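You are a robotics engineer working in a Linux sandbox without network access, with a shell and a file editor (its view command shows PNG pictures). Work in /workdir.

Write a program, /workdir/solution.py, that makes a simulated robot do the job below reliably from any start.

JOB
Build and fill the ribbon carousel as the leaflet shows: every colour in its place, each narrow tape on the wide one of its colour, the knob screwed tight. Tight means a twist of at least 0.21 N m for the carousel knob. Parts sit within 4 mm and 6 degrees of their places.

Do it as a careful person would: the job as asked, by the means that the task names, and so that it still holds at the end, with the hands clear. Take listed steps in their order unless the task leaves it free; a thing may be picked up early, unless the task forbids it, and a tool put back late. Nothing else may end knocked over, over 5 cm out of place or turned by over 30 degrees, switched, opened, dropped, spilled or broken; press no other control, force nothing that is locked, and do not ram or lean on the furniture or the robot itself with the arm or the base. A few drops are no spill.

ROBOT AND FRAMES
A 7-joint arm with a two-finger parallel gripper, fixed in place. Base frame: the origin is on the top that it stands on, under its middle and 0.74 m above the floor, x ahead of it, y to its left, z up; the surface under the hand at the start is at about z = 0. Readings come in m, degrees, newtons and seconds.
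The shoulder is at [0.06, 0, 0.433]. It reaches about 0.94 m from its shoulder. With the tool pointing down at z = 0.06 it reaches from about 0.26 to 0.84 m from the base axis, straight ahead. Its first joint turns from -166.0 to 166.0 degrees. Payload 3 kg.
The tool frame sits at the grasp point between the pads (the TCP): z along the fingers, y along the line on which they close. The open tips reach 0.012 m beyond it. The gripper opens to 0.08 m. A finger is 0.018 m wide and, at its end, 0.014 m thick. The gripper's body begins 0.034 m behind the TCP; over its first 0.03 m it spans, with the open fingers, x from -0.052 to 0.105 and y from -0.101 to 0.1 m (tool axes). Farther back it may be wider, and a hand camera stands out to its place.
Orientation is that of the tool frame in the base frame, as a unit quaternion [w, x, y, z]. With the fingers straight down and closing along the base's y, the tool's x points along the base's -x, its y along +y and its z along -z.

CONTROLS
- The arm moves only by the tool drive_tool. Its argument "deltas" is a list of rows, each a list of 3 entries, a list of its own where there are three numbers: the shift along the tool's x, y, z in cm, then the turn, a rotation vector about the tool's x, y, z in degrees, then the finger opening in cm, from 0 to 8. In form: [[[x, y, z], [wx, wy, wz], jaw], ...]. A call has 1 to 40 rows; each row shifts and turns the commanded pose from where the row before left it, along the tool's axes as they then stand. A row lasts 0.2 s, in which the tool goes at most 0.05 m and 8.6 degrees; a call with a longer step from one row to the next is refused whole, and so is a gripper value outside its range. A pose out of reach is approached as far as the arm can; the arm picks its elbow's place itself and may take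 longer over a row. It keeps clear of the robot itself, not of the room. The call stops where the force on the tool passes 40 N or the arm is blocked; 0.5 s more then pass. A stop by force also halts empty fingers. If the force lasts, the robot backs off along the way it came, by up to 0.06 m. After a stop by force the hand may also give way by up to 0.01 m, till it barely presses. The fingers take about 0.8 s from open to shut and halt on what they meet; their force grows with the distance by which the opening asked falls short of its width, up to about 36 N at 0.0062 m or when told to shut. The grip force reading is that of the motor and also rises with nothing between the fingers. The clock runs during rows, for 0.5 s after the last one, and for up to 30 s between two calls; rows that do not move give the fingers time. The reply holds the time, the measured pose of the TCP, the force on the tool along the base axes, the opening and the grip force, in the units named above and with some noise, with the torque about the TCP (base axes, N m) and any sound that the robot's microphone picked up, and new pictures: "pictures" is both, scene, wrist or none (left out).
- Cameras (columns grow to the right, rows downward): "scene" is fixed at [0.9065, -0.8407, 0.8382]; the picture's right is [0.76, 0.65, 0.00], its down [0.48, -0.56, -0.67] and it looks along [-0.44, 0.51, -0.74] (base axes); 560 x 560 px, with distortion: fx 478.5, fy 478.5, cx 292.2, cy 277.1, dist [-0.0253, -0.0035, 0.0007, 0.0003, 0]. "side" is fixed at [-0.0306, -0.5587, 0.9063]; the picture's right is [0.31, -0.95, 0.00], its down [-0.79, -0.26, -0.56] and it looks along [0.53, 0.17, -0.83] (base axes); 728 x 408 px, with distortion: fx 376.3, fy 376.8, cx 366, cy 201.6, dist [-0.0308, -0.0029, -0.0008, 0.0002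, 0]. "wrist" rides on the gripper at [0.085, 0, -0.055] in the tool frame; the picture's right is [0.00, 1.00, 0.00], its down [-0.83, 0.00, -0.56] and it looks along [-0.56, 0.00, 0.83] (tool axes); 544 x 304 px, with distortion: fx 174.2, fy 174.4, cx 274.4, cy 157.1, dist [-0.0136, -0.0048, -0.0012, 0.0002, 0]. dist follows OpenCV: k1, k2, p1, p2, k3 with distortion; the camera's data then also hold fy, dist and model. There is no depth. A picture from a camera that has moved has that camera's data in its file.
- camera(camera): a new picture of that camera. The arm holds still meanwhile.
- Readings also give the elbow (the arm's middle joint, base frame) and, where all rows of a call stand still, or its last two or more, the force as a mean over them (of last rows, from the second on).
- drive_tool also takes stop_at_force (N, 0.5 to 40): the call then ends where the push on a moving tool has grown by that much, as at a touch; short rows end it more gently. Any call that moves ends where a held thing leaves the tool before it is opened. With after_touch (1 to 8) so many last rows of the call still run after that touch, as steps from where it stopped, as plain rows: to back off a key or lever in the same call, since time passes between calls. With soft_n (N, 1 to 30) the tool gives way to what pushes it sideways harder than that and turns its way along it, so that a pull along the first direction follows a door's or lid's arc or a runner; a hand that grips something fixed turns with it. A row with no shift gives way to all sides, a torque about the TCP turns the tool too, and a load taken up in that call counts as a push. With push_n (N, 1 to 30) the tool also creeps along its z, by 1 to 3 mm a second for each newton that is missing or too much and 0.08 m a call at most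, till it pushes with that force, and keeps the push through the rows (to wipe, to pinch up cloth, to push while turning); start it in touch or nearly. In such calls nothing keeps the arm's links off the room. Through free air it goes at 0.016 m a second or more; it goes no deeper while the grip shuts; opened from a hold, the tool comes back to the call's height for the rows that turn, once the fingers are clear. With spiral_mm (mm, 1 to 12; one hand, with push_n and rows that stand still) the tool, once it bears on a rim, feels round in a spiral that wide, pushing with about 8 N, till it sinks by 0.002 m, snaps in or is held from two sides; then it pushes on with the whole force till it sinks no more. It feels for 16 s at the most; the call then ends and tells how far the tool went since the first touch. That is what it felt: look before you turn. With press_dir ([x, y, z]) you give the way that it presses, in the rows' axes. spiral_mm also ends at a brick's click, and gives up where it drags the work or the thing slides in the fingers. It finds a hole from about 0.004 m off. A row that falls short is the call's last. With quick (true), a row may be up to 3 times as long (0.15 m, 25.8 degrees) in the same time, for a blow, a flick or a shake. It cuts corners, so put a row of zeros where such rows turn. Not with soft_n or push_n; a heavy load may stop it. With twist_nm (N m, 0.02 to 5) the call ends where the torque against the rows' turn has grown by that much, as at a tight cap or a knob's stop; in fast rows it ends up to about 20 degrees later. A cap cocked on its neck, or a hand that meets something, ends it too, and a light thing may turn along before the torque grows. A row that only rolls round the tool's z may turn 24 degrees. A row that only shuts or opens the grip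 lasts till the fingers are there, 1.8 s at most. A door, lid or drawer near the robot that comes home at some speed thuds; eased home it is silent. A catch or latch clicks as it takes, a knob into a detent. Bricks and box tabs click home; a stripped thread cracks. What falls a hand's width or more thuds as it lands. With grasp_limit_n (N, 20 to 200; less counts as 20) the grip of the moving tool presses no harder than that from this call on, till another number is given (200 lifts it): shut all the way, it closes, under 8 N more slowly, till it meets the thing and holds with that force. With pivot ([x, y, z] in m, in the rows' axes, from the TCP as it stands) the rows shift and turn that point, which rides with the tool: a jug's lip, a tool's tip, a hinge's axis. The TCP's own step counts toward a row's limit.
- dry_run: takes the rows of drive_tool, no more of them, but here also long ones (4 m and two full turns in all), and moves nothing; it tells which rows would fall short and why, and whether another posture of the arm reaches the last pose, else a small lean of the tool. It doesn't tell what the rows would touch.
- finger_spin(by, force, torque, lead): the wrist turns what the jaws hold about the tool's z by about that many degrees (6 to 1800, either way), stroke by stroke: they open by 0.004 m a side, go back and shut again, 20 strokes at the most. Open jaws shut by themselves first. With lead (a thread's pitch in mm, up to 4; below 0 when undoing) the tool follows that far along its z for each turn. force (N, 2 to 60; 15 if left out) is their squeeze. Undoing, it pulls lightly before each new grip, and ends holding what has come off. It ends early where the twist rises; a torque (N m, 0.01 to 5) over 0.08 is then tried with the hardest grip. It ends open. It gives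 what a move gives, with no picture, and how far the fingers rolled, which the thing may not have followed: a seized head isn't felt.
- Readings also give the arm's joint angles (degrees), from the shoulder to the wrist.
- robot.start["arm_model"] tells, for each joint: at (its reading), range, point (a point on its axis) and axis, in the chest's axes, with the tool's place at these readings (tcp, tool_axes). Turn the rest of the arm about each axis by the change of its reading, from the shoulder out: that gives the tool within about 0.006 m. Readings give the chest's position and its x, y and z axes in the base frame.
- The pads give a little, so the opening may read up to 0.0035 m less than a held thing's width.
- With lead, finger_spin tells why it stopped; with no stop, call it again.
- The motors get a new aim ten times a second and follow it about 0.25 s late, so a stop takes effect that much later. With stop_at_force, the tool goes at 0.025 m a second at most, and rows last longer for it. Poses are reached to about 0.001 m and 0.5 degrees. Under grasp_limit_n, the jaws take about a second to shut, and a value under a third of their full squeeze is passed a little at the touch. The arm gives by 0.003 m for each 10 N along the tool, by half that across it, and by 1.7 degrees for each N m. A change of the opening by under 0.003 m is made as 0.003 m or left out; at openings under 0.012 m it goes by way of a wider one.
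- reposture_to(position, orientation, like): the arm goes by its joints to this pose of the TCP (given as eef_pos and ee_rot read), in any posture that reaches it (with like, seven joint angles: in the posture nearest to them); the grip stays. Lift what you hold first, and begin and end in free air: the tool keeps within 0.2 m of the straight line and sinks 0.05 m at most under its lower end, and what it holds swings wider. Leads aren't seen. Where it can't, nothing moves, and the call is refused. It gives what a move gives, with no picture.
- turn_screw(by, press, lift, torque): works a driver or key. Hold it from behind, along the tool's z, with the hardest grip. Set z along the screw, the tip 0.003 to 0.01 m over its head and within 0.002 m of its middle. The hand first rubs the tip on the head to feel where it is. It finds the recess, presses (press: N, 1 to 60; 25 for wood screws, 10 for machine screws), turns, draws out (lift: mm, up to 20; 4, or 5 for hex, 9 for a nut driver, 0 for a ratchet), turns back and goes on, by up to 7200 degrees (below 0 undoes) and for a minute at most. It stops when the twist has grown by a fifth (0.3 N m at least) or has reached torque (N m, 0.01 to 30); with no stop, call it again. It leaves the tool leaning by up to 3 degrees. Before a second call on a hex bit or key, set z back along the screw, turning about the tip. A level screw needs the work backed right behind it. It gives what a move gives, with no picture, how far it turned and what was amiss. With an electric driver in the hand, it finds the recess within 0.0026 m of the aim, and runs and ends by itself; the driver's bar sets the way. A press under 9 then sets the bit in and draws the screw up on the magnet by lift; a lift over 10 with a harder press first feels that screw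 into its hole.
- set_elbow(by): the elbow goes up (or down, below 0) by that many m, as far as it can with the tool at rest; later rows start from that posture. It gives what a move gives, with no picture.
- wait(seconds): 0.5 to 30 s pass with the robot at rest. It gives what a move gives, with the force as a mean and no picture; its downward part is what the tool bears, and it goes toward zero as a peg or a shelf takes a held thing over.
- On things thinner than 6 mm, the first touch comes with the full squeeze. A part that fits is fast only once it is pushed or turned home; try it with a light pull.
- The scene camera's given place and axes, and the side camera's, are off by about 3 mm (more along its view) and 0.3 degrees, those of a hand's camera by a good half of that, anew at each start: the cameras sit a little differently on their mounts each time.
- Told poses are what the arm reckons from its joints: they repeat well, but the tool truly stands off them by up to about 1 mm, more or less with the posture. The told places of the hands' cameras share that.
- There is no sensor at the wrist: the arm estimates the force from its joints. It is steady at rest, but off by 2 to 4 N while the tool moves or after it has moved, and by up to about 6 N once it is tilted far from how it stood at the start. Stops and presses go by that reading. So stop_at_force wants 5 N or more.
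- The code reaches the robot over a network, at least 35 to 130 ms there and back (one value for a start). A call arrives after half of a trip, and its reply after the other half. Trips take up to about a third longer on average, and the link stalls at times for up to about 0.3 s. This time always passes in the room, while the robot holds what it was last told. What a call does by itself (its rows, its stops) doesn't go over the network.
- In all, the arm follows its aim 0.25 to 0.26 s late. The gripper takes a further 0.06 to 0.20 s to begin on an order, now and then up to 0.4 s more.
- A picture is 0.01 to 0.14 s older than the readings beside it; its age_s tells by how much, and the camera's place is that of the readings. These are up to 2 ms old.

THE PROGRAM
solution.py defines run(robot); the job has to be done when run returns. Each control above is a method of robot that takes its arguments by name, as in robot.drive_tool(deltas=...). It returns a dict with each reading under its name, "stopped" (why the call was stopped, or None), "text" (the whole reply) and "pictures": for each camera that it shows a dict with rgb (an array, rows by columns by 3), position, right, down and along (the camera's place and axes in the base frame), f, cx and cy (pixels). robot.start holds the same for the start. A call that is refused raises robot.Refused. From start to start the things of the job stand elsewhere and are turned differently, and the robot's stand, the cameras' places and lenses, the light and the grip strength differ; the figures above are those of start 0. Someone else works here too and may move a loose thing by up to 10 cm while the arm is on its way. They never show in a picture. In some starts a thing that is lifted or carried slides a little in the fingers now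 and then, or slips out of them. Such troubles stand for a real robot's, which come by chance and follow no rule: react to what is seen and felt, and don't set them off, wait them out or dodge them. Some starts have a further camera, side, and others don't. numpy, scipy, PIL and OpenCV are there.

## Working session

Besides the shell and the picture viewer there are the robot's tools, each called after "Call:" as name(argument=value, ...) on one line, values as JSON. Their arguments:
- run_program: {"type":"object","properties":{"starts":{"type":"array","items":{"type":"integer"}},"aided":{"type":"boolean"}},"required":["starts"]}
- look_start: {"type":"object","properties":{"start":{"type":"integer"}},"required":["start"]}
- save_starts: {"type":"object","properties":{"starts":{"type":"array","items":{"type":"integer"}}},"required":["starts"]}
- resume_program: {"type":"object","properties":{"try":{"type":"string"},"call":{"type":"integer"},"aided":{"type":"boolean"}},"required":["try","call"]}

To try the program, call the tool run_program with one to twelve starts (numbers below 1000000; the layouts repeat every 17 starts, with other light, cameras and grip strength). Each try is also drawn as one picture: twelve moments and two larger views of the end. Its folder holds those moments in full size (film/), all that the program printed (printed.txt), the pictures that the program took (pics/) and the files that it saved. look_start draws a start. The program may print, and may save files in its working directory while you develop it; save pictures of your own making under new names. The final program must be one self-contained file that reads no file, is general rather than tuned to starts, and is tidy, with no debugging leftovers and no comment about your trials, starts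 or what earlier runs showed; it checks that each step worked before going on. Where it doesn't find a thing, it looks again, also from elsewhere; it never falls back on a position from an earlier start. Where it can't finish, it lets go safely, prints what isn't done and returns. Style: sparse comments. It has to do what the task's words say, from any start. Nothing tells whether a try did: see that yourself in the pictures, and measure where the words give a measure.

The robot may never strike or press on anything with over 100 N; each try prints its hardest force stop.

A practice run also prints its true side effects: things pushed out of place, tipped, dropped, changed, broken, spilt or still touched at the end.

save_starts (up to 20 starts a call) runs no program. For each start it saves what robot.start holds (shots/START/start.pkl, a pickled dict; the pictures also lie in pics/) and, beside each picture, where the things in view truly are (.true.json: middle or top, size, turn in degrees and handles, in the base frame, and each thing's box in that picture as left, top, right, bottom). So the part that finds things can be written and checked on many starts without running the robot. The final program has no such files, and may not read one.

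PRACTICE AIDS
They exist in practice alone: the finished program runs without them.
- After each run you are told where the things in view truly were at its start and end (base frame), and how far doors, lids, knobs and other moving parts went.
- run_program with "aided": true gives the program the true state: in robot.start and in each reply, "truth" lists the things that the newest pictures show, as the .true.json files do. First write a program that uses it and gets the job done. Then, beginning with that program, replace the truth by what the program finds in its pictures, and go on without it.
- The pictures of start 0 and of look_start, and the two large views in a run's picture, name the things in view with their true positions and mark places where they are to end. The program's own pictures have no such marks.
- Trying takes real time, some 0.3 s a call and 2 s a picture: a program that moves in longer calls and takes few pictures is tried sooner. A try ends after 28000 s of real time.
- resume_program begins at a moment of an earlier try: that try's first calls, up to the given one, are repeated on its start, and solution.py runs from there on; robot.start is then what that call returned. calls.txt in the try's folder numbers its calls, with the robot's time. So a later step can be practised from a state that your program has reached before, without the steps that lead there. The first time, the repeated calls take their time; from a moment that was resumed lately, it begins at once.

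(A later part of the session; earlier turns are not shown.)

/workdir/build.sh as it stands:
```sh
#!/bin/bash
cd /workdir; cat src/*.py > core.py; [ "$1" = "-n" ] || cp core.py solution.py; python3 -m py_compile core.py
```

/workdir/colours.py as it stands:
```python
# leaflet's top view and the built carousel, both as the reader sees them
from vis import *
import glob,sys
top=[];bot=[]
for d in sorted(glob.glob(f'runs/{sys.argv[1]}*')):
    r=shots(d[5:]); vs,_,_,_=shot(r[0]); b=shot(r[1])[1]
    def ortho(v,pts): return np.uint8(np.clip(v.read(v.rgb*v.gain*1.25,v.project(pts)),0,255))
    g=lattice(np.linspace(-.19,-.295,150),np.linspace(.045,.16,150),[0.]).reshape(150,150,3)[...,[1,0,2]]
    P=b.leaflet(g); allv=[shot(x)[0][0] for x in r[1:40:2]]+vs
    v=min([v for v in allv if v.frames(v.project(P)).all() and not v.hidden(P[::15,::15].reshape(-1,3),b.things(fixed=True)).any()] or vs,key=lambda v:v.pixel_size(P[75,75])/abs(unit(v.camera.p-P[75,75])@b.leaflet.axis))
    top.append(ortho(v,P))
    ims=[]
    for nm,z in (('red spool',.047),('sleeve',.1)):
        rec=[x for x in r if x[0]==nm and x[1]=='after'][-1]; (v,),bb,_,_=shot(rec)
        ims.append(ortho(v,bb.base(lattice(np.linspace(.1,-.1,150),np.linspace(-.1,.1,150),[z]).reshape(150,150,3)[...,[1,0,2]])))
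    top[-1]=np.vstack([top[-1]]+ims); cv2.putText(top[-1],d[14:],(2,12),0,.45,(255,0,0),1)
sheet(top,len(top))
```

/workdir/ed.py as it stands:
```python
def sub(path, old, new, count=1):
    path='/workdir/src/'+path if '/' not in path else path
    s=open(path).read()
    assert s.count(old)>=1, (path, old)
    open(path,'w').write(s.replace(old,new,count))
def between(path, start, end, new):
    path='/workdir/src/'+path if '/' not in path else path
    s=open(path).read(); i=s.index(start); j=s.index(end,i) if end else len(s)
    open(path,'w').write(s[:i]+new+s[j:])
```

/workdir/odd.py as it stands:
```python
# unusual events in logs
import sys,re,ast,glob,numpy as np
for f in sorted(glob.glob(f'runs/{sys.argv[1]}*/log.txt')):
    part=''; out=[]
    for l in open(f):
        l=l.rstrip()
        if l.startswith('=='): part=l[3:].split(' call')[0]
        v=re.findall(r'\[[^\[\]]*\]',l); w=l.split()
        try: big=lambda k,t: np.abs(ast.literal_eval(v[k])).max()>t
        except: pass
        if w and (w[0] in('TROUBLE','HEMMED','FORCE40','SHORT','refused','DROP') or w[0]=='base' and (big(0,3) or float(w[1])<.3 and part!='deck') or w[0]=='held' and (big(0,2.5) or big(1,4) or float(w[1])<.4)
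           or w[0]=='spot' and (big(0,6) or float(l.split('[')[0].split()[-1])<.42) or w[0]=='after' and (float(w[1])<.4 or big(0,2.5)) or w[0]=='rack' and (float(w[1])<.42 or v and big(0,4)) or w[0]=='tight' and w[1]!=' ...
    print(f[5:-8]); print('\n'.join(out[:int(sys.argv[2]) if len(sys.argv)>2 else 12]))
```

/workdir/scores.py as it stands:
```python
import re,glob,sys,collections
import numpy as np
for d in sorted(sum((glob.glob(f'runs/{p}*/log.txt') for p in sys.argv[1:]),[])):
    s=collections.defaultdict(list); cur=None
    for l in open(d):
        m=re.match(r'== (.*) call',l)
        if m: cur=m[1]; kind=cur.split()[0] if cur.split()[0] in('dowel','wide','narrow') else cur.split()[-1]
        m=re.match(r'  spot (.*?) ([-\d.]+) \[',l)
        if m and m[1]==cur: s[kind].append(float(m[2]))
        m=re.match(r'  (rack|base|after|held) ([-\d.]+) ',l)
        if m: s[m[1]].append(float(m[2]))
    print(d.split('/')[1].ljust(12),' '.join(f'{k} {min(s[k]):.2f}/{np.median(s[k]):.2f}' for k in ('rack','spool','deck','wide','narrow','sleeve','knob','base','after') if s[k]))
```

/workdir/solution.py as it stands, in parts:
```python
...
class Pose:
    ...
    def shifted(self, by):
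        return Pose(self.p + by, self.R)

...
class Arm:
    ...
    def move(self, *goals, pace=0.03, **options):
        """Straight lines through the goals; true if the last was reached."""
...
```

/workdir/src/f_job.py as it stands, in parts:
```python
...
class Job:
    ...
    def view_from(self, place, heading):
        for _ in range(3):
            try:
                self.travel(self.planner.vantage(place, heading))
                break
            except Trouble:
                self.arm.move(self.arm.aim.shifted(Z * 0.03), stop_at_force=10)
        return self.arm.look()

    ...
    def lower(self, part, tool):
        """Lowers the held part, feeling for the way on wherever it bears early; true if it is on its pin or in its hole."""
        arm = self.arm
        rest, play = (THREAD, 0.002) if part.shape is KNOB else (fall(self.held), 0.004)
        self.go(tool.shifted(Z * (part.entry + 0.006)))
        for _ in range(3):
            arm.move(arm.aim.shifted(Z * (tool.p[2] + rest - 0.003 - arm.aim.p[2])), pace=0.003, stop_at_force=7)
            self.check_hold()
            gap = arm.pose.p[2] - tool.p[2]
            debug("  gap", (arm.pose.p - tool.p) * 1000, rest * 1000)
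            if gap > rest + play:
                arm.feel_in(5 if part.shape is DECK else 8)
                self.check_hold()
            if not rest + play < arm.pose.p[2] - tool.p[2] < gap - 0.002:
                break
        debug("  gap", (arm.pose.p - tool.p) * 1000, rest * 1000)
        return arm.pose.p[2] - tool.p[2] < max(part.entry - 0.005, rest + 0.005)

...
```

Call:
run_program(starts=[51,55,40,41,42,43])

```text
start 51: the program ran to its end; ended at 886 s after 382 calls; force stops 0; side effects: none; picture: runs/027_start51/film.png
truly, at the start (base frame, m): spool dowel middle [0.392, -0.478, 0.038], turned 0.0 degrees; ribbon spool middle [0.31, -0.268, 0.022], turned 0.0 degrees; spool dowel middle [0.437, -0.478, 0.038], turned 0.0 degrees; ribbon spool middle [0.591, -0.438, 0.022], turned -89.0 degrees; spool dowel middle [0.482, -0.478, 0.038], turned 0.0 degrees; ribbon spool middle [0.61, -0.268, 0.022], turned 0.0 degrees; spool dowel middle [0.527, -0.478, 0.038], turned 0.0 degrees; ribbon spool middle [0.31, -0.358, 0.022], turned 0.0 degrees; carousel deck middle [0.17, -0.303, 0.035], turned 0.0 degrees; wide washi tape roll middle [0.708, -0.362, 0.022], turned 95.0 degrees; narrow washi tape roll middle [0.336, -0.547, 0.015], turned 96.0 degrees; wide washi tape roll middle [0.151, -0.467, 0.022], turned 151.0 degrees; narrow washi tape roll middle [0.854, -0.263, 0.013], turned 19.0 degrees; wide washi tape roll middle [0.69, -0.241, 0.022], turned -79.0 degrees; narrow washi tape roll middle [0.785, -0.204, 0.014], turned 4.0 degrees; wide washi tape roll middle [0.755, -0.479, 0.022], turned 29.0 degrees
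truly, at the end (base frame, m): spool dowel middle [0.521, -0.324, 0.044], turned 91.0 degrees; ribbon spool middle [0.521, -0.323, 0.044], turned -89.0 degrees; spool dowel middle [0.46, -0.261, 0.044], turned 175.0 degrees; ribbon spool middle [0.459, -0.261, 0.044], turned 132.0 degrees; spool dowel middle [0.397, -0.324, 0.044], turned -1.0 degrees; ribbon spool middle [0.396, -0.324, 0.044], turned -31.0 degrees; spool dowel middle [0.459, -0.385, 0.044], turned 107.0 degrees; ribbon spool middle [0.459, -0.386, 0.044], turned 31.0 degrees; carousel deck middle [0.46, -0.324, 0.088], turned 89.0 degrees; wide washi tape roll middle [0.498, -0.287, 0.081], turned 103.0 degrees; narrow washi tape roll middle [0.499, -0.287, 0.101], turned 26.0 degrees; wide washi tape roll middle [0.423, -0.285, 0.081], turned 99.0 degrees; narrow washi tape roll middle [0.423, -0.285, 0.101], turned 7.0 degrees; wide washi tape roll middle [0.42, -0.362, 0.081], turned -91.0 degrees; narrow washi tape roll middle [0.421, -0.361, 0.101], turned 6.0 degrees; wide washi tape roll middle [0.496, -0.363, 0.081], turned 138.0 degrees
The carousel is built and its knob is tight.

start 55: the program ran to its end; ended at 774 s after 363 calls; force stops 0; side effects: none; picture: runs/027_start55/film.png
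truly, at the start (base frame, m): spool dowel middle [0.428, -0.458, 0.038], turned 90.0 degrees; ribbon spool middle [0.194, -0.547, 0.022], turned -147.0 degrees; spool dowel middle [0.428, -0.413, 0.038], turned 90.0 degrees; ribbon spool middle [0.486, -0.373, 0.022], turned 117.0 degrees; spool dowel middle [0.428, -0.368, 0.038], turned 90.0 degrees; ribbon spool middle [0.481, -0.27, 0.022], turned -18.0 degrees; spool dowel middle [0.428, -0.323, 0.038], turned 90.0 degrees; ribbon spool middle [0.308, -0.54, 0.022], turned 90.0 degrees; carousel deck middle [0.253, -0.68, 0.035], turned 90.0 degrees; wide washi tape roll middle [0.353, -0.243, 0.022], turned 13.0 degrees; narrow washi tape roll middle [0.4, -0.597, 0.017], turned -14.0 degrees; wide washi tape roll middle [0.399, -0.692, 0.022], turned -53.0 degrees; narrow washi tape roll middle [0.187, -0.166, 0.017], turned -59.0 degrees; wide washi tape roll middle [0.262, -0.012, 0.022], turned 70.0 degrees; narrow washi tape roll middle [0.487, -0.16, 0.017], turned -28.0 degrees; wide washi tape roll middle [0.406, -0.128, 0.022], turned 147.0 degrees
truly, at the end (base frame, m): spool dowel middle [0.273, -0.328, 0.044], turned -107.0 degrees; ribbon spool middle [0.273, -0.33, 0.044], turned -47.0 degrees; spool dowel middle [0.211, -0.39, 0.044], turned 92.0 degrees; ribbon spool middle [0.211, -0.391, 0.044], turned 117.0 degrees; spool dowel middle [0.273, -0.452, 0.044], turned -179.0 degrees; ribbon spool middle [0.272, -0.453, 0.044], turned 172.0 degrees; spool dowel middle [0.335, -0.39, 0.044], turned -80.0 degrees; ribbon spool middle [0.335, -0.391, 0.044], turned 65.0 degrees; carousel deck middle [0.273, -0.39, 0.088], turned 90.0 degrees; wide washi tape roll middle [0.236, -0.352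, 0.081], turned -16.0 degrees; narrow washi tape roll middle [0.236, -0.353, 0.101], turned -94.0 degrees; wide washi tape roll middle [0.235, -0.428, 0.081], turned -23.0 degrees; narrow washi tape roll middle [0.235, -0.428, 0.101], turned -110.0 degrees; wide washi tape roll middle [0.312, -0.427, 0.082], turned 16.0 degrees; narrow washi tape roll middle [0.312, -0.429, 0.102], turned 142.0 degrees; wide washi tape roll middle [0.311, -0.352, 0.081], turned 48.0 degrees
The carousel is built and its knob is tight.

start 40: the program ran to its end; ended at 819 s after 378 calls; force stops 0; side effects: none; picture: runs/027_start40/film.png
truly, at the start (base frame, m): spool dowel middle [0.342, -0.478, 0.038], turned 0.0 degrees; ribbon spool middle [0.26, -0.268, 0.022], turned 0.0 degrees; spool dowel middle [0.387, -0.478, 0.038], turned 0.0 degrees; ribbon spool middle [0.607, -0.5, 0.022], turned -4.0 degrees; spool dowel middle [0.432, -0.478, 0.038], turned 0.0 degrees; ribbon spool middle [0.553, -0.261, 0.022], turned 171.0 degrees; spool dowel middle [0.477, -0.478, 0.038], turned 0.0 degrees; ribbon spool middle [0.471, -0.541, 0.022], turned -160.0 degrees; carousel deck middle [0.12, -0.303, 0.035], turned 0.0 degrees; wide washi tape roll middle [0.708, -0.206, 0.02], turned -3.0 degrees; narrow washi tape roll middle [0.265, -0.479, 0.017], turned 158.0 degrees; wide washi tape roll middle [0.024, -0.475, 0.02], turned 160.0 degrees; narrow washi tape roll middle [0.558, -0.341, 0.017], turned -79.0 degrees; wide washi tape roll middle [0.803, -0.252, 0.018], turned 165.0 degrees; narrow washi tape roll middle [0.369, -0.537, 0.017], turned 96.0 degrees; wide washi tape roll middle [0.693, -0.516, 0.022], turned 63.0 degrees
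truly, at the end (base frame, m): spool dowel middle [0.471, -0.324, 0.044], turned 100.0 degrees; ribbon spool middle [0.47, -0.323, 0.044], turned 9.0 degrees; spool dowel middle [0.41, -0.261, 0.044], turned 176.0 degrees; ribbon spool middle [0.409, -0.261, 0.044], turned 157.0 degrees; spool dowel middle [0.347, -0.323, 0.044], turned 9.0 degrees; ribbon spool middle [0.347, -0.323, 0.044], turned 132.0 degrees; spool dowel middle [0.408, -0.385, 0.044], turned 126.0 degrees; ribbon spool middle [0.409, -0.385, 0.044], turned -179.0 degrees; carousel deck middle [0.409, -0.323, 0.088], turned -2.0 degrees; wide washi tape roll middle [0.449, -0.287, 0.081], turned 51.0 degrees; narrow washi tape roll middle [0.448, -0.287, 0.101], turned 35.0 degrees; wide washi tape roll middle [0.373, -0.284, 0.081], turned 112.0 degrees; narrow washi tape roll middle [0.373, -0.284, 0.101], turned 138.0 degrees; wide washi tape roll middle [0.369, -0.359, 0.081], turned -99.0 degrees; narrow washi tape roll middle [0.37, -0.359, 0.101], turned 72.0 degrees; wide washi tape roll middle [0.445, -0.363, 0.081], turned -169.0 degrees
wide blue tape: the wide blue tape left the fingers; trying again
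The carousel is built and its knob is tight.

start 41: the program ran to its end; ended at 744 s after 353 calls; force stops 0; side effects: none; picture: runs/027_start41/film.png
truly, at the start (base frame, m): spool dowel middle [0.545, -0.06, 0.038], turned 45.0 degrees; ribbon spool middle [0.421, -0.139, 0.022], turned 45.0 degrees; spool dowel middle [0.577, -0.029, 0.038], turned 45.0 degrees; ribbon spool middle [0.642, -0.045, 0.022], turned 125.0 degrees; spool dowel middle [0.608, 0.003, 0.038], turned 45.0 degrees; ribbon spool middle [0.576, 0.213, 0.022], turned 154.0 degrees; spool dowel middle [0.64, 0.035, 0.038], turned 45.0 degrees; ribbon spool middle [0.494, -0.189, 0.022], turned 80.0 degrees; carousel deck middle [0.264, -0.094, 0.035], turned 45.0 degrees; wide washi tape roll middle [0.764, 0.238, 0.022], turned 48.0 degrees; narrow washi tape roll middle [0.584, -0.109, 0.017], turned -164.0 degrees; wide washi tape roll middle [0.385, -0.031, 0.022], turned 68.0 degrees; narrow washi tape roll middle [0.653, 0.414, 0.017], turned 113.0 degrees; wide washi tape roll middle [0.848, 0.208, 0.022], turned -47.0 degrees; narrow washi tape roll middle [0.768, 0.086, 0.017], turned -123.0 degrees; wide washi tape roll middle [0.676, 0.183, 0.022], turned -17.0 degrees
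truly, at the end (base frame, m): spool dowel middle [0.527, 0.14, 0.044], turned 125.0 degrees; ribbon spool middle [0.527, 0.14, 0.044], turned 20.0 degrees; spool dowel middle [0.44, 0.141, 0.044], turned -130.0 degrees; ribbon spool middle [0.44, 0.141, 0.044], turned 0.0 degrees; spool dowel middle [0.439, 0.053, 0.044], turned 129.0 degrees; ribbon spool middle [0.44, 0.053, 0.044], turned 128.0 degrees; spool dowel middle [0.527, 0.053, 0.044], turned 175.0 degrees; ribbon spool middle [0.526, 0.052, 0.044], turned 94.0 degrees; carousel deck middle [0.484, 0.097, 0.088], turned 133.0 degrees; wide washi tape roll middle [0.486, 0.15, 0.081], turned 31.0 degrees; narrow washi tape roll middle [0.486, 0.15, 0.101], turned 149.0 degrees; wide washi tape roll middle [0.43, 0.099, 0.081], turned 10.0 degrees; narrow washi tape roll middle [0.429, 0.099, 0.101], turned 85.0 degrees; wide washi tape roll middle [0.481, 0.042, 0.081], turned 65.0 degrees; narrow washi tape roll middle [0.481, 0.042, 0.101], turned 139.0 degrees; wide washi tape roll middle [0.537, 0.094, 0.081], turned 116.0 degrees
The carousel is built and its knob is tight.

start 42: the program ran to its end; ended at 772 s after 355 calls; force stops 1, the hardest at 40 N; side effects: none; picture: runs/027_start42/film.png
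truly, at the start (base frame, m): spool dowel middle [0.478, 0.342, 0.038], turned 90.0 degrees; ribbon spool middle [0.436, 0.176, 0.022], turned -142.0 degrees; spool dowel middle [0.478, 0.387, 0.038], turned 90.0 degrees; ribbon spool middle [0.269, 0.554, 0.022], turned 80.0 degrees; spool dowel middle [0.478, 0.432, 0.038], turned 90.0 degrees; ribbon spool middle [0.36, 0.646, 0.022], turned 120.0 degrees; spool dowel middle [0.478, 0.477, 0.038], turned 90.0 degrees; ribbon spool middle [0.531, 0.166, 0.022], turned -171.0 degrees; carousel deck middle [0.303, 0.12, 0.035], turned 90.0 degrees; wide washi tape roll middle [0.236, 0.787, 0.022], turned -157.0 degrees; narrow washi tape roll middle [0.55, 0.472, 0.015], turned -142.0 degrees; wide washi tape roll middle [0.464, 0.035, 0.022], turned 93.0 degrees; narrow washi tape roll middle [0.258, 0.663, 0.017], turned 57.0 degrees; wide washi tape roll middle [0.31, 0.785, 0.022], turned -177.0 degrees; narrow washi tape roll middle [0.435, 0.565, 0.017], turned -136.0 degrees; wide washi tape roll middle [0.52, 0.618, 0.022], turned -91.0 degrees
truly, at the end (base frame, m): spool dowel middle [0.322, 0.47, 0.044], turned 94.0 degrees; ribbon spool middle [0.321, 0.47, 0.044], turned -150.0 degrees; spool dowel middle [0.261, 0.407, 0.044], turned 43.0 degrees; ribbon spool middle [0.26, 0.407, 0.044], turned -47.0 degrees; spool dowel middle [0.324, 0.346, 0.044], turned 99.0 degrees; ribbon spool middle [0.325, 0.345, 0.044], turned 31.0 degrees; spool dowel middle [0.385, 0.409, 0.044], turned -140.0 degrees; ribbon spool middle [0.386, 0.409, 0.044], turned -150.0 degrees; carousel deck middle [0.324, 0.409, 0.088], turned 91.0 degrees; wide washi tape roll middle [0.285, 0.446, 0.081], turned 94.0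 degrees; narrow washi tape roll middle [0.285, 0.445, 0.101], turned 168.0 degrees; wide washi tape roll middle [0.287, 0.37, 0.081], turned 164.0 degrees; narrow washi tape roll middle [0.287, 0.369, 0.101], turned -62.0 degrees; wide washi tape roll middle [0.363, 0.371, 0.081], turned -47.0 degrees; narrow washi tape roll middle [0.363, 0.371, 0.101], turned 125.0 degrees; wide washi tape roll middle [0.362, 0.447, 0.081], turned 141.0 degrees
The carousel is built and its knob is tight.

start 43: the program ran to its end; ended at 833 s after 364 calls; force stops 0; side effects: none; picture: runs/027_start43/film.png
truly, at the start (base frame, m): spool dowel middle [0.545, -0.06, 0.038], turned 45.0 degrees; ribbon spool middle [0.609, -0.076, 0.022], turned -76.0 degrees; spool dowel middle [0.577, -0.029, 0.038], turned 45.0 degrees; ribbon spool middle [0.614, 0.178, 0.022], turned 45.0 degrees; spool dowel middle [0.608, 0.003, 0.038], turned 45.0 degrees; ribbon spool middle [0.55, 0.242, 0.022], turned 45.0 degrees; spool dowel middle [0.64, 0.035, 0.038], turned 45.0 degrees; ribbon spool middle [0.496, -0.075, 0.022], turned 46.0 degrees; carousel deck middle [0.264, -0.094, 0.035], turned 45.0 degrees; wide washi tape roll middle [0.687, 0.359, 0.022], turned 86.0 degrees; narrow washi tape roll middle [0.39, -0.252, 0.017], turned -154.0 degrees; wide washi tape roll middle [0.392, -0.004, 0.022], turned 168.0 degrees; narrow washi tape roll middle [0.744, 0.075, 0.017], turned -117.0 degrees; wide washi tape roll middle [0.575, 0.367, 0.018], turned 12.0 degrees; narrow washi tape roll middle [0.791, 0.34, 0.014], turned -148.0 degrees; wide washi tape roll middle [0.828, 0.261, 0.022], turned 80.0 degrees
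truly, at the end (base frame, m): spool dowel middle [0.522, 0.14, 0.044], turned 157.0 degrees; ribbon spool middle [0.522, 0.141, 0.044], turned -105.0 degrees; spool dowel middle [0.434, 0.137, 0.044], turned 43.0 degrees; ribbon spool middle [0.434, 0.138, 0.044], turned -98.0 degrees; spool dowel middle [0.438, 0.05, 0.044], turned 59.0 degrees; ribbon spool middle [0.438, 0.05, 0.044], turned 11.0 degrees; spool dowel middle [0.525, 0.053, 0.044], turned 179.0 degrees; ribbon spool middle [0.526, 0.053, 0.044], turned 91.0 degrees; carousel deck middle [0.48, 0.095, 0.088], turned 139.0 degrees; wide washi tape roll middle [0.476, 0.149, 0.081], turned 45.0 degrees; narrow washi tape roll middle [0.476, 0.15, 0.101], turned 85.0 degrees; wide washi tape roll middle [0.427, 0.091, 0.081], turned 147.0 degrees; narrow washi tape roll middle [0.426, 0.091, 0.101], turned 102.0 degrees; wide washi tape roll middle [0.484, 0.042, 0.081], turned 6.0 degrees; narrow washi tape roll middle [0.484, 0.042, 0.101], turned -64.0 degrees; wide washi tape roll middle [0.534, 0.099, 0.081], turned -161.0 degrees
The carousel is built and its knob is tight.
```

```bash
cd /workdir && python3 odd.py 027 && python3 scores.py 027 && python3 colours.py 027
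```

```text
027_start40
   dowel 4: held 0.716 [-0.02, 0.36, 11.93] [-0.02, 0.05, -0.0]
   wide blue tape: TROUBLE the wide blue tape left the fingers [0.2906, -0.3255, 0.1456] 0.002
027_start41

027_start42
   deck: FORCE40 drive_tool 161 {'push_n': 5, 'spiral_mm': 3, 'press_dir': [-0.0077316299479345445, 0.0019997129648448814, 0.99996811101474
027_start43
   purple spool: spot purple spool 0.081 [-7.15, -12.49, 28.46] [0.6066, 0.1663, 0.0365] 95.971
027_start51
   sleeve: held 0.422 [10.95, 0.1, 6.8] [0.0, 0.08, -0.0]
   sleeve: held 0.293 [3.72, 0.08, 1.03] [0.0, 0.32, -0.0]
   sleeve: after 0.376 [-0.57, -0.1, 1.24] 0.278
027_start55

027_start40  rack 0.55/0.62 spool 0.91/0.92 deck 0.66/0.71 wide 0.86/0.89 narrow 0.64/0.82 sleeve 0.49/0.60 knob 0.66/0.68 base 0.48/0.62 after 0.51/0.74
027_start41  rack 0.61/0.64 spool 0.86/0.92 deck 0.65/0.67 wide 0.79/0.87 narrow 0.74/0.81 sleeve 0.57/0.64 knob 0.65/0.71 base 0.54/0.62 after 0.55/0.77
027_start42  rack 0.60/0.74 spool 0.89/0.93 deck 0.69/0.72 wide 0.86/0.89 narrow 0.75/0.81 sleeve 0.48/0.56 knob 0.79/0.83 base 0.51/0.60 after 0.57/0.78
027_start43  rack 0.61/0.67 spool 0.08/0.91 deck 0.68/0.70 wide 0.80/0.87 narrow 0.74/0.84 sleeve 0.58/0.66 knob 0.74/0.77 base 0.49/0.62 after 0.55/0.77
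027_start51  rack 0.56/0.61 spool 0.86/0.91 deck 0.66/0.69 wide 0.84/0.87 narrow 0.64/0.70 sleeve 0.45/0.67 knob 0.65/0.68 base 0.43/0.57 after 0.38/0.75
027_start55  rack 0.60/0.76 spool 0.75/0.91 deck 0.70/0.72 wide 0.84/0.90 narrow 0.74/0.80 sleeve 0.55/0.74 knob 0.64/0.68 base 0.51/0.62 after 0.54/0.78
```

View /workdir/view/b.png

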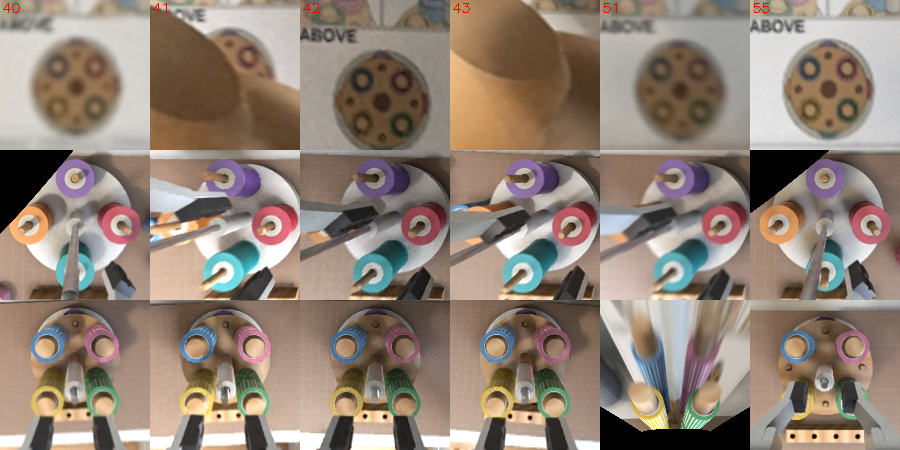

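```bash
cd /workdir && for r in 027_start42 026_start35; do echo $r; awk '/== deck/{f=1} /== wide green/{f=0} f' runs/$r/log.txt | cut -c1-330; done; grep -n "^16[0-2]\b" runs/027_start42/calls.txt | cut -c1-600; for f in runs/02[4-7]*/log.txt; do echo $f $(awk '/== deck/{f=1} /== wide green/{f=0} f' $f | grep -E "gap|spiral" | sed 's/  */ /g' | cut -c1-70 | tr '\n' '|'); done
```

```text
027_start42
== deck call 146 t 275.1
 grasp deck 1.135 [0.0, -0.0, -1.0] 170.0
route 2 [[0.321, 0.47, 0.211], [0.304, 0.12, 0.111]] [37.0, 18.0, -18.0, 172.0, -31.0, -11.0, 60.0]
  spot deck 0.692 [-0.9088, 0.3363, 0.7776] [0.3035, 0.1197, 0.0095] 0.151
 grasp deck 1.074 [0.0, -0.0, -1.0] 170.0
  spot deck 0.756 [-0.05, 0.17, -0.15] [0.3034, 0.1199, 0.0093] 0.242
  force 25.2
  closed 0.021 0.022 [0.09, -0.0, 26.67]
 berth 0.103 171.0
route 2 [[0.361, 0.243, 0.194], [0.324, 0.408, 0.191]] [57.0, 16.0, 0.0, 140.0, 0.0, 24.0, 66.0]
  held 0.604 [0.25, -0.21, -0.0] [-0.11, -0.23, -0.34]
  gap [-0.38, 0.21, 64.43] 25.827
FORCE40 drive_tool 161 {'push_n': 5, 'spiral_mm': 3, 'press_dir': [-0.0077316299479345445, 0.0019997129648448814, 0.9999681110147489]}
  spiral stopped in row 2: the force on the tool passed its limit at 40 N (the readings are from after the stop); the commanded pose is now the measured one
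  gap [-0.88, 1.31, 20.53] 25.827
  after 0.567 [-0.4, 1.25, 0.91] 0.146
026_start35
== deck call 149 t 252.9
 grasp deck 0.248 [0.0, -0.0, -1.0] 100.0
route 2 [[0.27, -0.326, 0.211], [0.252, -0.679, 0.111]] [-74.0, 54.0, 0.0, 85.0, 0.0, 41.0, 6.0]
  spot deck 0.708 [1.65, 0.18, 0.78] [0.2536, -0.6793, 0.0101] 0.167
 grasp deck 0.161 [0.0, -0.0, -1.0] 100.0
  spot deck 0.675 [-0.22, 0.01, -0.01] [0.2534, -0.6792, 0.0101] 0.181
  force 40.9
  closed 0.021 0.022 [0.05, 0.0, 27.2]
 berth 0.157 100.303
route 2 [[0.284, -0.551, 0.187], [0.272, -0.39, 0.191]] [-61.0, 11.0, 0.0, 148.0, 0.0, 21.0, 18.0]
  held 0.658 [-0.65, 0.34, -0.21] [0.0, 0.13, 0.18]
  gap [0.26, 0.12, 70.41] 25.511
FORCE40 drive_tool 164 {'push_n': 5, 'spiral_mm': 3, 'press_dir': [-0.0003618374391521512, -4.795639915730731e-05, 0.9999999333869245]}
  spiral stopped in row 2: the force on the tool passed its limit at 40 N (the readings are from after the stop); the commanded pose is now the measured one
  gap [0.16, 0.12, 20.91] 25.511
  after 0.517 [0.08, 0.48, 0.94] 0.225
160:160 296.4 s drive_tool
161:161 304.1 s drive_tool
162:162 305.1 s drive_tool
runs/024_start17/log.txt gap [-0.19, 0.12, 81.74] 26.345| spiral stopped in row 2: it sank and bears again, or is held from two| gap [1.11, 0.12, 20.84] 26.345|
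runs/024_start18/log.txt gap [0.07, 0.35, 21.81] 25.208| gap [0.07, 0.35, 21.81] 25.208|
runs/024_start20/log.txt gap [-0.33, -0.71, 22.8] 25.472| gap [-0.33, -0.71, 22.8] 25.472|
runs/024_start30/log.txt gap [-0.08, -0.48, 23.61] 25.713| gap [-0.08, -0.48, 23.61] 25.713|
runs/024_start32/log.txt gap [0.09, 0.32, 71.16] 25.492| spiral stopped in row 2: it sank and bears again, or is held from two| gap [-0.21, 1.32, 20.96] 25.492|
runs/024_start33/log.txt gap [-0.18, 0.07, 81.13] 25.462| spiral stopped in row 2: it sank and bears again, or is held from two| gap [0.02, -1.53, 70.53] 25.462| spiral stopped in row 2: it sank and bears again, or is held from two| gap [0.62, -1.23, 22.53] 25.462| gap [0.62, -1.23, 22.53] 25.462|
runs/025_start21/log.txt gap [0.5, -0.25, 82.17] 26.073| spiral None| gap [-0.9, 1.65, 21.07] 26.073|
runs/025_start22/log.txt gap [-0.34, -0.96, 81.76] 25.457| spiral stopped in row 2: it sank and bears again, or is held from two| gap [0.56, 0.74, 20.66] 25.457|
runs/025_start24/log.txt gap [-0.2, 0.04, 23.31] 25.308| gap [-0.2, 0.04, 23.31] 25.308|
runs/025_start26/log.txt gap [0.92, -0.15, 70.31] 24.976| spiral stopped in row 2: it sank and bears again, or is held from two| gap [1.02, 0.25, 19.41] 24.976|
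runs/026_start34/log.txt gap [0.3, 0.11, 23.78] 25.783| gap [0.3, 0.11, 23.78] 25.783|
runs/026_start35/log.txt gap [0.26, 0.12, 70.41] 25.511|FORCE40 drive_tool 164 {'push_n': 5, 'spiral_mm': 3, 'press_dir': [-0.| spiral stopped in row 2: the force on the tool passed its limit at 40| gap [0.16, 0.12, 20.91] 25.511|
runs/026_start36/log.txt gap [-0.01, 0.59, 64.97] 25.369| spiral stopped in row 2: it sank and bears again, or is held from two| gap [-0.21, 1.09, 20.07] 25.369|
runs/026_start37/log.txt gap [0.42, -0.16, 81.93] 24.898| spiral stopped in row 2: it sank and bears again, or is held from two| gap [-0.38, 1.94, 70.93] 24.898| spiral stopped in row 2: it sank and bears again, or is held from two| gap [0.12, 1.84, 20.13] 24.898|
runs/026_start38/log.txt gap [-0.11, 0.57, 70.37] 25.473| spiral stopped in row 2: it sank and bears again, or is held from two| gap [0.99, 0.77, 20.07] 25.473|
runs/026_start39/log.txt gap [-0.41, 0.06, 80.59] 25.992| spiral stopped in row 2: it sank and bears again, or is held from two| gap [0.09, 1.06, 20.89] 25.992|
runs/027_start40/log.txt gap [0.44, -0.17, 70.37] 24.973| spiral stopped in row 2: it sank and bears again, or is held from two| gap [0.84, -0.27, 19.57] 24.973|
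runs/027_start41/log.txt gap [-0.25, -0.23, 23.14] 24.716| gap [-0.25, -0.23, 23.14] 24.716|
runs/027_start42/log.txt gap [-0.38, 0.21, 64.43] 25.827|FORCE40 drive_tool 161 {'push_n': 5, 'spiral_mm': 3, 'press_dir': [-0.| spiral stopped in row 2: the force on the tool passed its limit at 40| gap [-0.88, 1.31, 20.53] 25.827|
runs/027_start43/log.txt gap [0.31, -0.03, 71.09] 25.039| spiral stopped in row 2: it sank and bears again, or is held from two| gap [0.51, 0.97, 20.09] 25.039|
runs/027_start51/log.txt gap [0.31, -0.1, 70.26] 25.259| spiral stopped in row 2: it sank and bears again, or is held from two| gap [1.41, -0.3, 19.76] 25.259|
runs/027_start55/log.txt gap [0.11, 0.13, 82.31] 25.807| spiral stopped in row 2: it sank and bears again, or is held from two| gap [-0.29, 2.83, 71.31] 25.807| spiral stopped in row 2: it sank and bears again, or is held from two| gap [0.21, 2.53, 20.51] 25.807|
```

```bash
cd /workdir && cat stress.sh mark.py; sed -i 's/arm.feel_in(5 if part.shape is DECK else 8)/arm.feel_in(2 if part.shape is DECK else 8)/' src/f_job.py && ./stress.sh '{}' '"wide green tape"' 0 && python3 mark.py 027_start42 deck
```

```text
#!/bin/bash
# stress.sh 'DROPS dict' 'STOP_AFTER' SALT : practice build with forced drops
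cd /workdir; ./build.sh; printf '\nDROPS = %s\nSTOP_AFTER = %s\nSALT = %s\n' "$1" "${2:-None}" "${3:-0}" >> solution.py
# mark.py RUN TAG [k]: writes resume.pkl, prints call number
import sys,pickle,glob
def marks(run):
    f=open(glob.glob(f'/workdir/runs/{run}/marks.pkl')[0],'rb');out=[]
    while True:
        try: out.append(pickle.load(f))
        except EOFError: return out
if __name__=='__main__':
    m=marks(sys.argv[1]); sel=[x for x in m if x['tag']==sys.argv[2]][int(sys.argv[3]) if len(sys.argv)>3 else 0]
    sel['start']=m[0]['start']; pickle.dump(sel,open('/workdir/resume.pkl','wb')); print(sel['tag'],'call',sel['calls'])
deck call 146
```

Call:
resume_program(try="027_start42", call=146)

```text
start 42: the program ran to its end; ended at 310 s after 19 calls; force stops 0; side effects: none; picture: runs/028_start42/film.png
truly, at the start (base frame, m): spool dowel middle [0.478, 0.342, 0.038], turned 90.0 degrees; ribbon spool middle [0.436, 0.176, 0.022], turned -142.0 degrees; spool dowel middle [0.478, 0.387, 0.038], turned 90.0 degrees; ribbon spool middle [0.269, 0.554, 0.022], turned 80.0 degrees; spool dowel middle [0.478, 0.432, 0.038], turned 90.0 degrees; ribbon spool middle [0.36, 0.646, 0.022], turned 120.0 degrees; spool dowel middle [0.478, 0.477, 0.038], turned 90.0 degrees; ribbon spool middle [0.531, 0.166, 0.022], turned -171.0 degrees; carousel deck middle [0.303, 0.12, 0.035], turned 90.0 degrees; wide washi tape roll middle [0.236, 0.787, 0.022], turned -157.0 degrees; narrow washi tape roll middle [0.55, 0.472, 0.015], turned -142.0 degrees; wide washi tape roll middle [0.464, 0.035, 0.022], turned 93.0 degrees; narrow washi tape roll middle [0.258, 0.663, 0.017], turned 57.0 degrees; wide washi tape roll middle [0.31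, 0.785, 0.022], turned -177.0 degrees; narrow washi tape roll middle [0.435, 0.565, 0.017], turned -136.0 degrees; wide washi tape roll middle [0.52, 0.618, 0.022], turned -91.0 degrees
truly, at the end (base frame, m): spool dowel middle [0.322, 0.47, 0.044], turned 95.0 degrees; ribbon spool middle [0.321, 0.47, 0.044], turned -150.0 degrees; spool dowel middle [0.261, 0.407, 0.044], turned 43.0 degrees; ribbon spool middle [0.26, 0.407, 0.044], turned -47.0 degrees; spool dowel middle [0.324, 0.346, 0.044], turned 99.0 degrees; ribbon spool middle [0.325, 0.345, 0.044], turned 31.0 degrees; spool dowel middle [0.385, 0.409, 0.044], turned -140.0 degrees; ribbon spool middle [0.386, 0.409, 0.044], turned -150.0 degrees; carousel deck middle [0.323, 0.408, 0.089], turned 91.0 degrees; wide washi tape roll middle [0.236, 0.787, 0.022], turned -157.0 degrees; narrow washi tape roll middle [0.55, 0.472, 0.015], turned -142.0 degrees; wide washi tape roll middle [0.464, 0.035, 0.022], turned 93.0 degrees; narrow washi tape roll middle [0.258, 0.663, 0.017], turned 57.0 degrees; wide washi tape roll middle [0.31, 0.785, 0.022], turned -177.0 degrees; narrow washi tape roll middle [0.435, 0.565, 0.017], turned -136.0 degrees; wide washi tape roll middle [0.52, 0.618, 0.022], turned -91.0 degrees
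Not done: wide green tape, wide yellow tape, wide blue tape, wide pink tape, narrow green tape, narrow yellow tape, narrow blue tape, narrow pink tape, sleeve, knob.
```

```bash
cd /workdir && cat runs/028_start42/log.txt | cut -c1-400; tail -8 runs/028_start42/calls.txt; python3 mark.py 026_start35 deck
```

```text
== deck call 146 t 0.0
 grasp deck 1.135 [0.0, -0.0, -1.0] 170.0
route 2 [[0.321, 0.47, 0.211], [0.304, 0.12, 0.111]] [37.0, 18.0, -18.0, 172.0, -31.0, -11.0, 60.0]
  spot deck 0.702 [-0.6697, 0.4836, 0.7562] [0.3037, 0.1199, 0.0095] 0.161
 grasp deck 1.07 [0.0, -0.0, -1.0] 170.0
  spot deck 0.759 [-0.16, 0.2, -0.02] [0.3035, 0.1201, 0.0094] 0.26
  force 24.9
  closed 0.021 0.022 [-0.18, -0.0, 27.07]
 berth 0.103 171.096
route 2 [[0.36, 0.244, 0.194], [0.324, 0.408, 0.191]] [57.0, 16.0, 0.0, 140.0, 0.0, 24.0, 66.0]
  held 0.633 [0.2366, -0.1851, 0.086] [-0.11, -0.2, -0.43]
  gap [0.19, 0.58, 71.05] 25.344
  spiral None
  gap [-0.31, 0.58, 25.85] 25.344
  after 0.598 [-0.2812, 0.4368, 0.6831] 0.081
halt
== end call 164 t 308.4
158 292.9 s camera
159 295.6 s drive_tool
160 297.7 s drive_tool
161 306.5 s drive_tool
162 307.5 s drive_tool
163 308.4 s drive_tool
164 308.5 s camera
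165 309.9 s drive_tool
deck call 149
```

Call:
resume_program(try="026_start35", call=149)

```text
start 35: the program ran to its end; ended at 283 s after 18 calls; force stops 0; side effects: none; picture: runs/029_start35/film.png
truly, at the start (base frame, m): spool dowel middle [0.428, -0.458, 0.038], turned 90.0 degrees; ribbon spool middle [0.218, -0.54, 0.022], turned 90.0 degrees; spool dowel middle [0.428, -0.413, 0.038], turned 90.0 degrees; ribbon spool middle [0.308, -0.24, 0.022], turned 90.0 degrees; spool dowel middle [0.428, -0.368, 0.038], turned 90.0 degrees; ribbon spool middle [0.228, -0.213, 0.022], turned -37.0 degrees; spool dowel middle [0.428, -0.323, 0.038], turned 90.0 degrees; ribbon spool middle [0.507, -0.506, 0.019], turned -66.0 degrees; carousel deck middle [0.253, -0.68, 0.035], turned 90.0 degrees; wide washi tape roll middle [0.483, -0.181, 0.022], turned -120.0 degrees; narrow washi tape roll middle [0.485, -0.386, 0.017], turned 142.0 degrees; wide washi tape roll middle [0.383, -0.566, 0.022], turned 175.0 degrees; narrow washi tape roll middle [0.374, -0.04, 0.017], turned -162.0 degrees; wide washi tape roll middle [0.479, -0.088, 0.022], turned 151.0 degrees; narrow washi tape roll middle [0.337, -0.167, 0.017], turned 131.0 degrees; wide washi tape roll middle [0.429, -0.262, 0.022], turned -113.0 degrees
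truly, at the end (base frame, m): spool dowel middle [0.272, -0.328, 0.044], turned -100.0 degrees; ribbon spool middle [0.272, -0.327, 0.044], turned 10.0 degrees; spool dowel middle [0.21, -0.39, 0.044], turned 93.0 degrees; ribbon spool middle [0.21, -0.39, 0.044], turned 170.0 degrees; spool dowel middle [0.272, -0.452, 0.044], turned -177.0 degrees; ribbon spool middle [0.273, -0.451, 0.044], turned 3.0 degrees; spool dowel middle [0.334, -0.39, 0.044], turned -80.0 degrees; ribbon spool middle [0.335, -0.39, 0.044], turned -90.0 degrees; carousel deck middle [0.272, -0.39, 0.089], turned 90.0 degrees; wide washi tape roll middle [0.483, -0.181, 0.022], turned -120.0 degrees; narrow washi tape roll middle [0.485, -0.386, 0.017], turned 142.0 degrees; wide washi tape roll middle [0.383, -0.566, 0.022], turned 175.0 degrees; narrow washi tape roll middle [0.374, -0.04, 0.017], turned -162.0 degrees; wide washi tape roll middle [0.479, -0.088, 0.022], turned 151.0 degrees; narrow washi tape roll middle [0.337, -0.167, 0.017], turned 131.0 degrees; wide washi tape roll middle [0.429, -0.262, 0.022], turned -113.0 degrees
Not done: wide green tape, wide yellow tape, wide blue tape, wide pink tape, narrow green tape, narrow yellow tape, narrow blue tape, narrow pink tape, sleeve, knob.
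```

```bash
cd /workdir && grep -E "gap|spiral|after" runs/029_start35/log.txt | cut -c1-400; tail -8 runs/029_start35/calls.txt; python3 mark.py 027_start55 deck
```

```text
  gap [0.03, 0.73, 21.71] 25.109
  gap [0.03, 0.73, 21.71] 25.109
  after 0.537 [0.07, 0.76, 0.97] 0.2
160 270.7 s reposture_to
161 270.7 s camera
162 272.9 s drive_tool
163 277.9 s drive_tool
164 279.3 s drive_tool
165 280.3 s drive_tool
166 280.4 s camera
167 283.2 s drive_tool
deck call 150
```

Call:
resume_program(try="027_start55", call=150)

```text
start 55: the program ran to its end; ended at 312 s after 20 calls; force stops 0; side effects: none; picture: runs/030_start55/film.png
truly, at the start (base frame, m): spool dowel middle [0.428, -0.458, 0.038], turned 90.0 degrees; ribbon spool middle [0.194, -0.547, 0.022], turned -147.0 degrees; spool dowel middle [0.428, -0.413, 0.038], turned 90.0 degrees; ribbon spool middle [0.486, -0.373, 0.022], turned 117.0 degrees; spool dowel middle [0.428, -0.368, 0.038], turned 90.0 degrees; ribbon spool middle [0.481, -0.27, 0.022], turned -18.0 degrees; spool dowel middle [0.428, -0.323, 0.038], turned 90.0 degrees; ribbon spool middle [0.308, -0.54, 0.022], turned 90.0 degrees; carousel deck middle [0.253, -0.68, 0.035], turned 90.0 degrees; wide washi tape roll middle [0.353, -0.243, 0.022], turned 13.0 degrees; narrow washi tape roll middle [0.4, -0.597, 0.017], turned -14.0 degrees; wide washi tape roll middle [0.399, -0.692, 0.022], turned -53.0 degrees; narrow washi tape roll middle [0.187, -0.166, 0.017], turned -59.0 degrees; wide washi tape roll middle [0.262, -0.012, 0.022], turned 70.0 degrees; narrow washi tape roll middle [0.487, -0.16, 0.017], turned -28.0 degrees; wide washi tape roll middle [0.406, -0.128, 0.022], turned 147.0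 degrees
truly, at the end (base frame, m): spool dowel middle [0.273, -0.328, 0.044], turned -108.0 degrees; ribbon spool middle [0.273, -0.329, 0.044], turned -46.0 degrees; spool dowel middle [0.211, -0.39, 0.044], turned 92.0 degrees; ribbon spool middle [0.211, -0.391, 0.044], turned 117.0 degrees; spool dowel middle [0.273, -0.452, 0.044], turned -179.0 degrees; ribbon spool middle [0.273, -0.452, 0.044], turned 172.0 degrees; spool dowel middle [0.335, -0.39, 0.044], turned -80.0 degrees; ribbon spool middle [0.335, -0.39, 0.044], turned 65.0 degrees; carousel deck middle [0.273, -0.39, 0.089], turned 90.0 degrees; wide washi tape roll middle [0.353, -0.243, 0.022], turned 13.0 degrees; narrow washi tape roll middle [0.4, -0.597, 0.017], turned -14.0 degrees; wide washi tape roll middle [0.399, -0.692, 0.022], turned -53.0 degrees; narrow washi tape roll middle [0.187, -0.166, 0.017], turned -59.0 degrees; wide washi tape roll middle [0.262, -0.012, 0.022], turned 70.0 degrees; narrow washi tape roll middle [0.487, -0.16, 0.017], turned -28.0 degrees; wide washi tape roll middle [0.406, -0.128, 0.022], turned 147.0 degrees
Not done: wide green tape, wide yellow tape, wide blue tape, wide pink tape, narrow green tape, narrow yellow tape, narrow blue tape, narrow pink tape, sleeve, knob.
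```

```bash
cd /workdir && grep -E "gap|spiral|after" runs/030_start55/log.txt | cut -c1-400; tail -9 runs/030_start55/calls.txt; grep -h spiral runs/02[4-7]*/log.txt | cut -c1-90 | sort | uniq -c
```

```text
  gap [-0.17, -0.64, 82.03] 25.623
  spiral None
  gap [-0.67, 2.36, 22.53] 25.623
  gap [-0.67, 2.36, 22.53] 25.623
  after 0.539 [-0.47, 1.74, 1.22] 0.137
162 290.8 s camera
163 292.9 s drive_tool
164 294.3 s drive_tool
165 304.2 s drive_tool
166 305.8 s drive_tool
167 307.2 s drive_tool
168 308.2 s drive_tool
169 308.2 s camera
170 311.6 s drive_tool
      9   spiral None
     88   spiral stopped in row 2: it sank and bears again, or is held from two sides; the command
      2   spiral stopped in row 2: the force on the tool passed its limit at 40 N (the readings ar
      1 FORCE40 drive_tool 161 {'push_n': 5, 'spiral_mm': 3, 'press_dir': [-0.0077316299479345445,
      1 FORCE40 drive_tool 164 {'push_n': 5, 'spiral_mm': 3, 'press_dir': [-0.0003618374391521512,
```

```bash
cd /workdir && python3 - <<'EOF'
from ed import *
sub('f_job.py','''        for _ in range(3):
            arm.move(arm.aim.shifted(Z * (tool.p[2] + rest''','''        for _ in range(4):
            arm.move(arm.aim.shifted(Z * (tool.p[2] + rest''')
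EOF
./build.sh; tail -4 solution.py
```

```text
SALT = 0
STOP_AFTER = None
```

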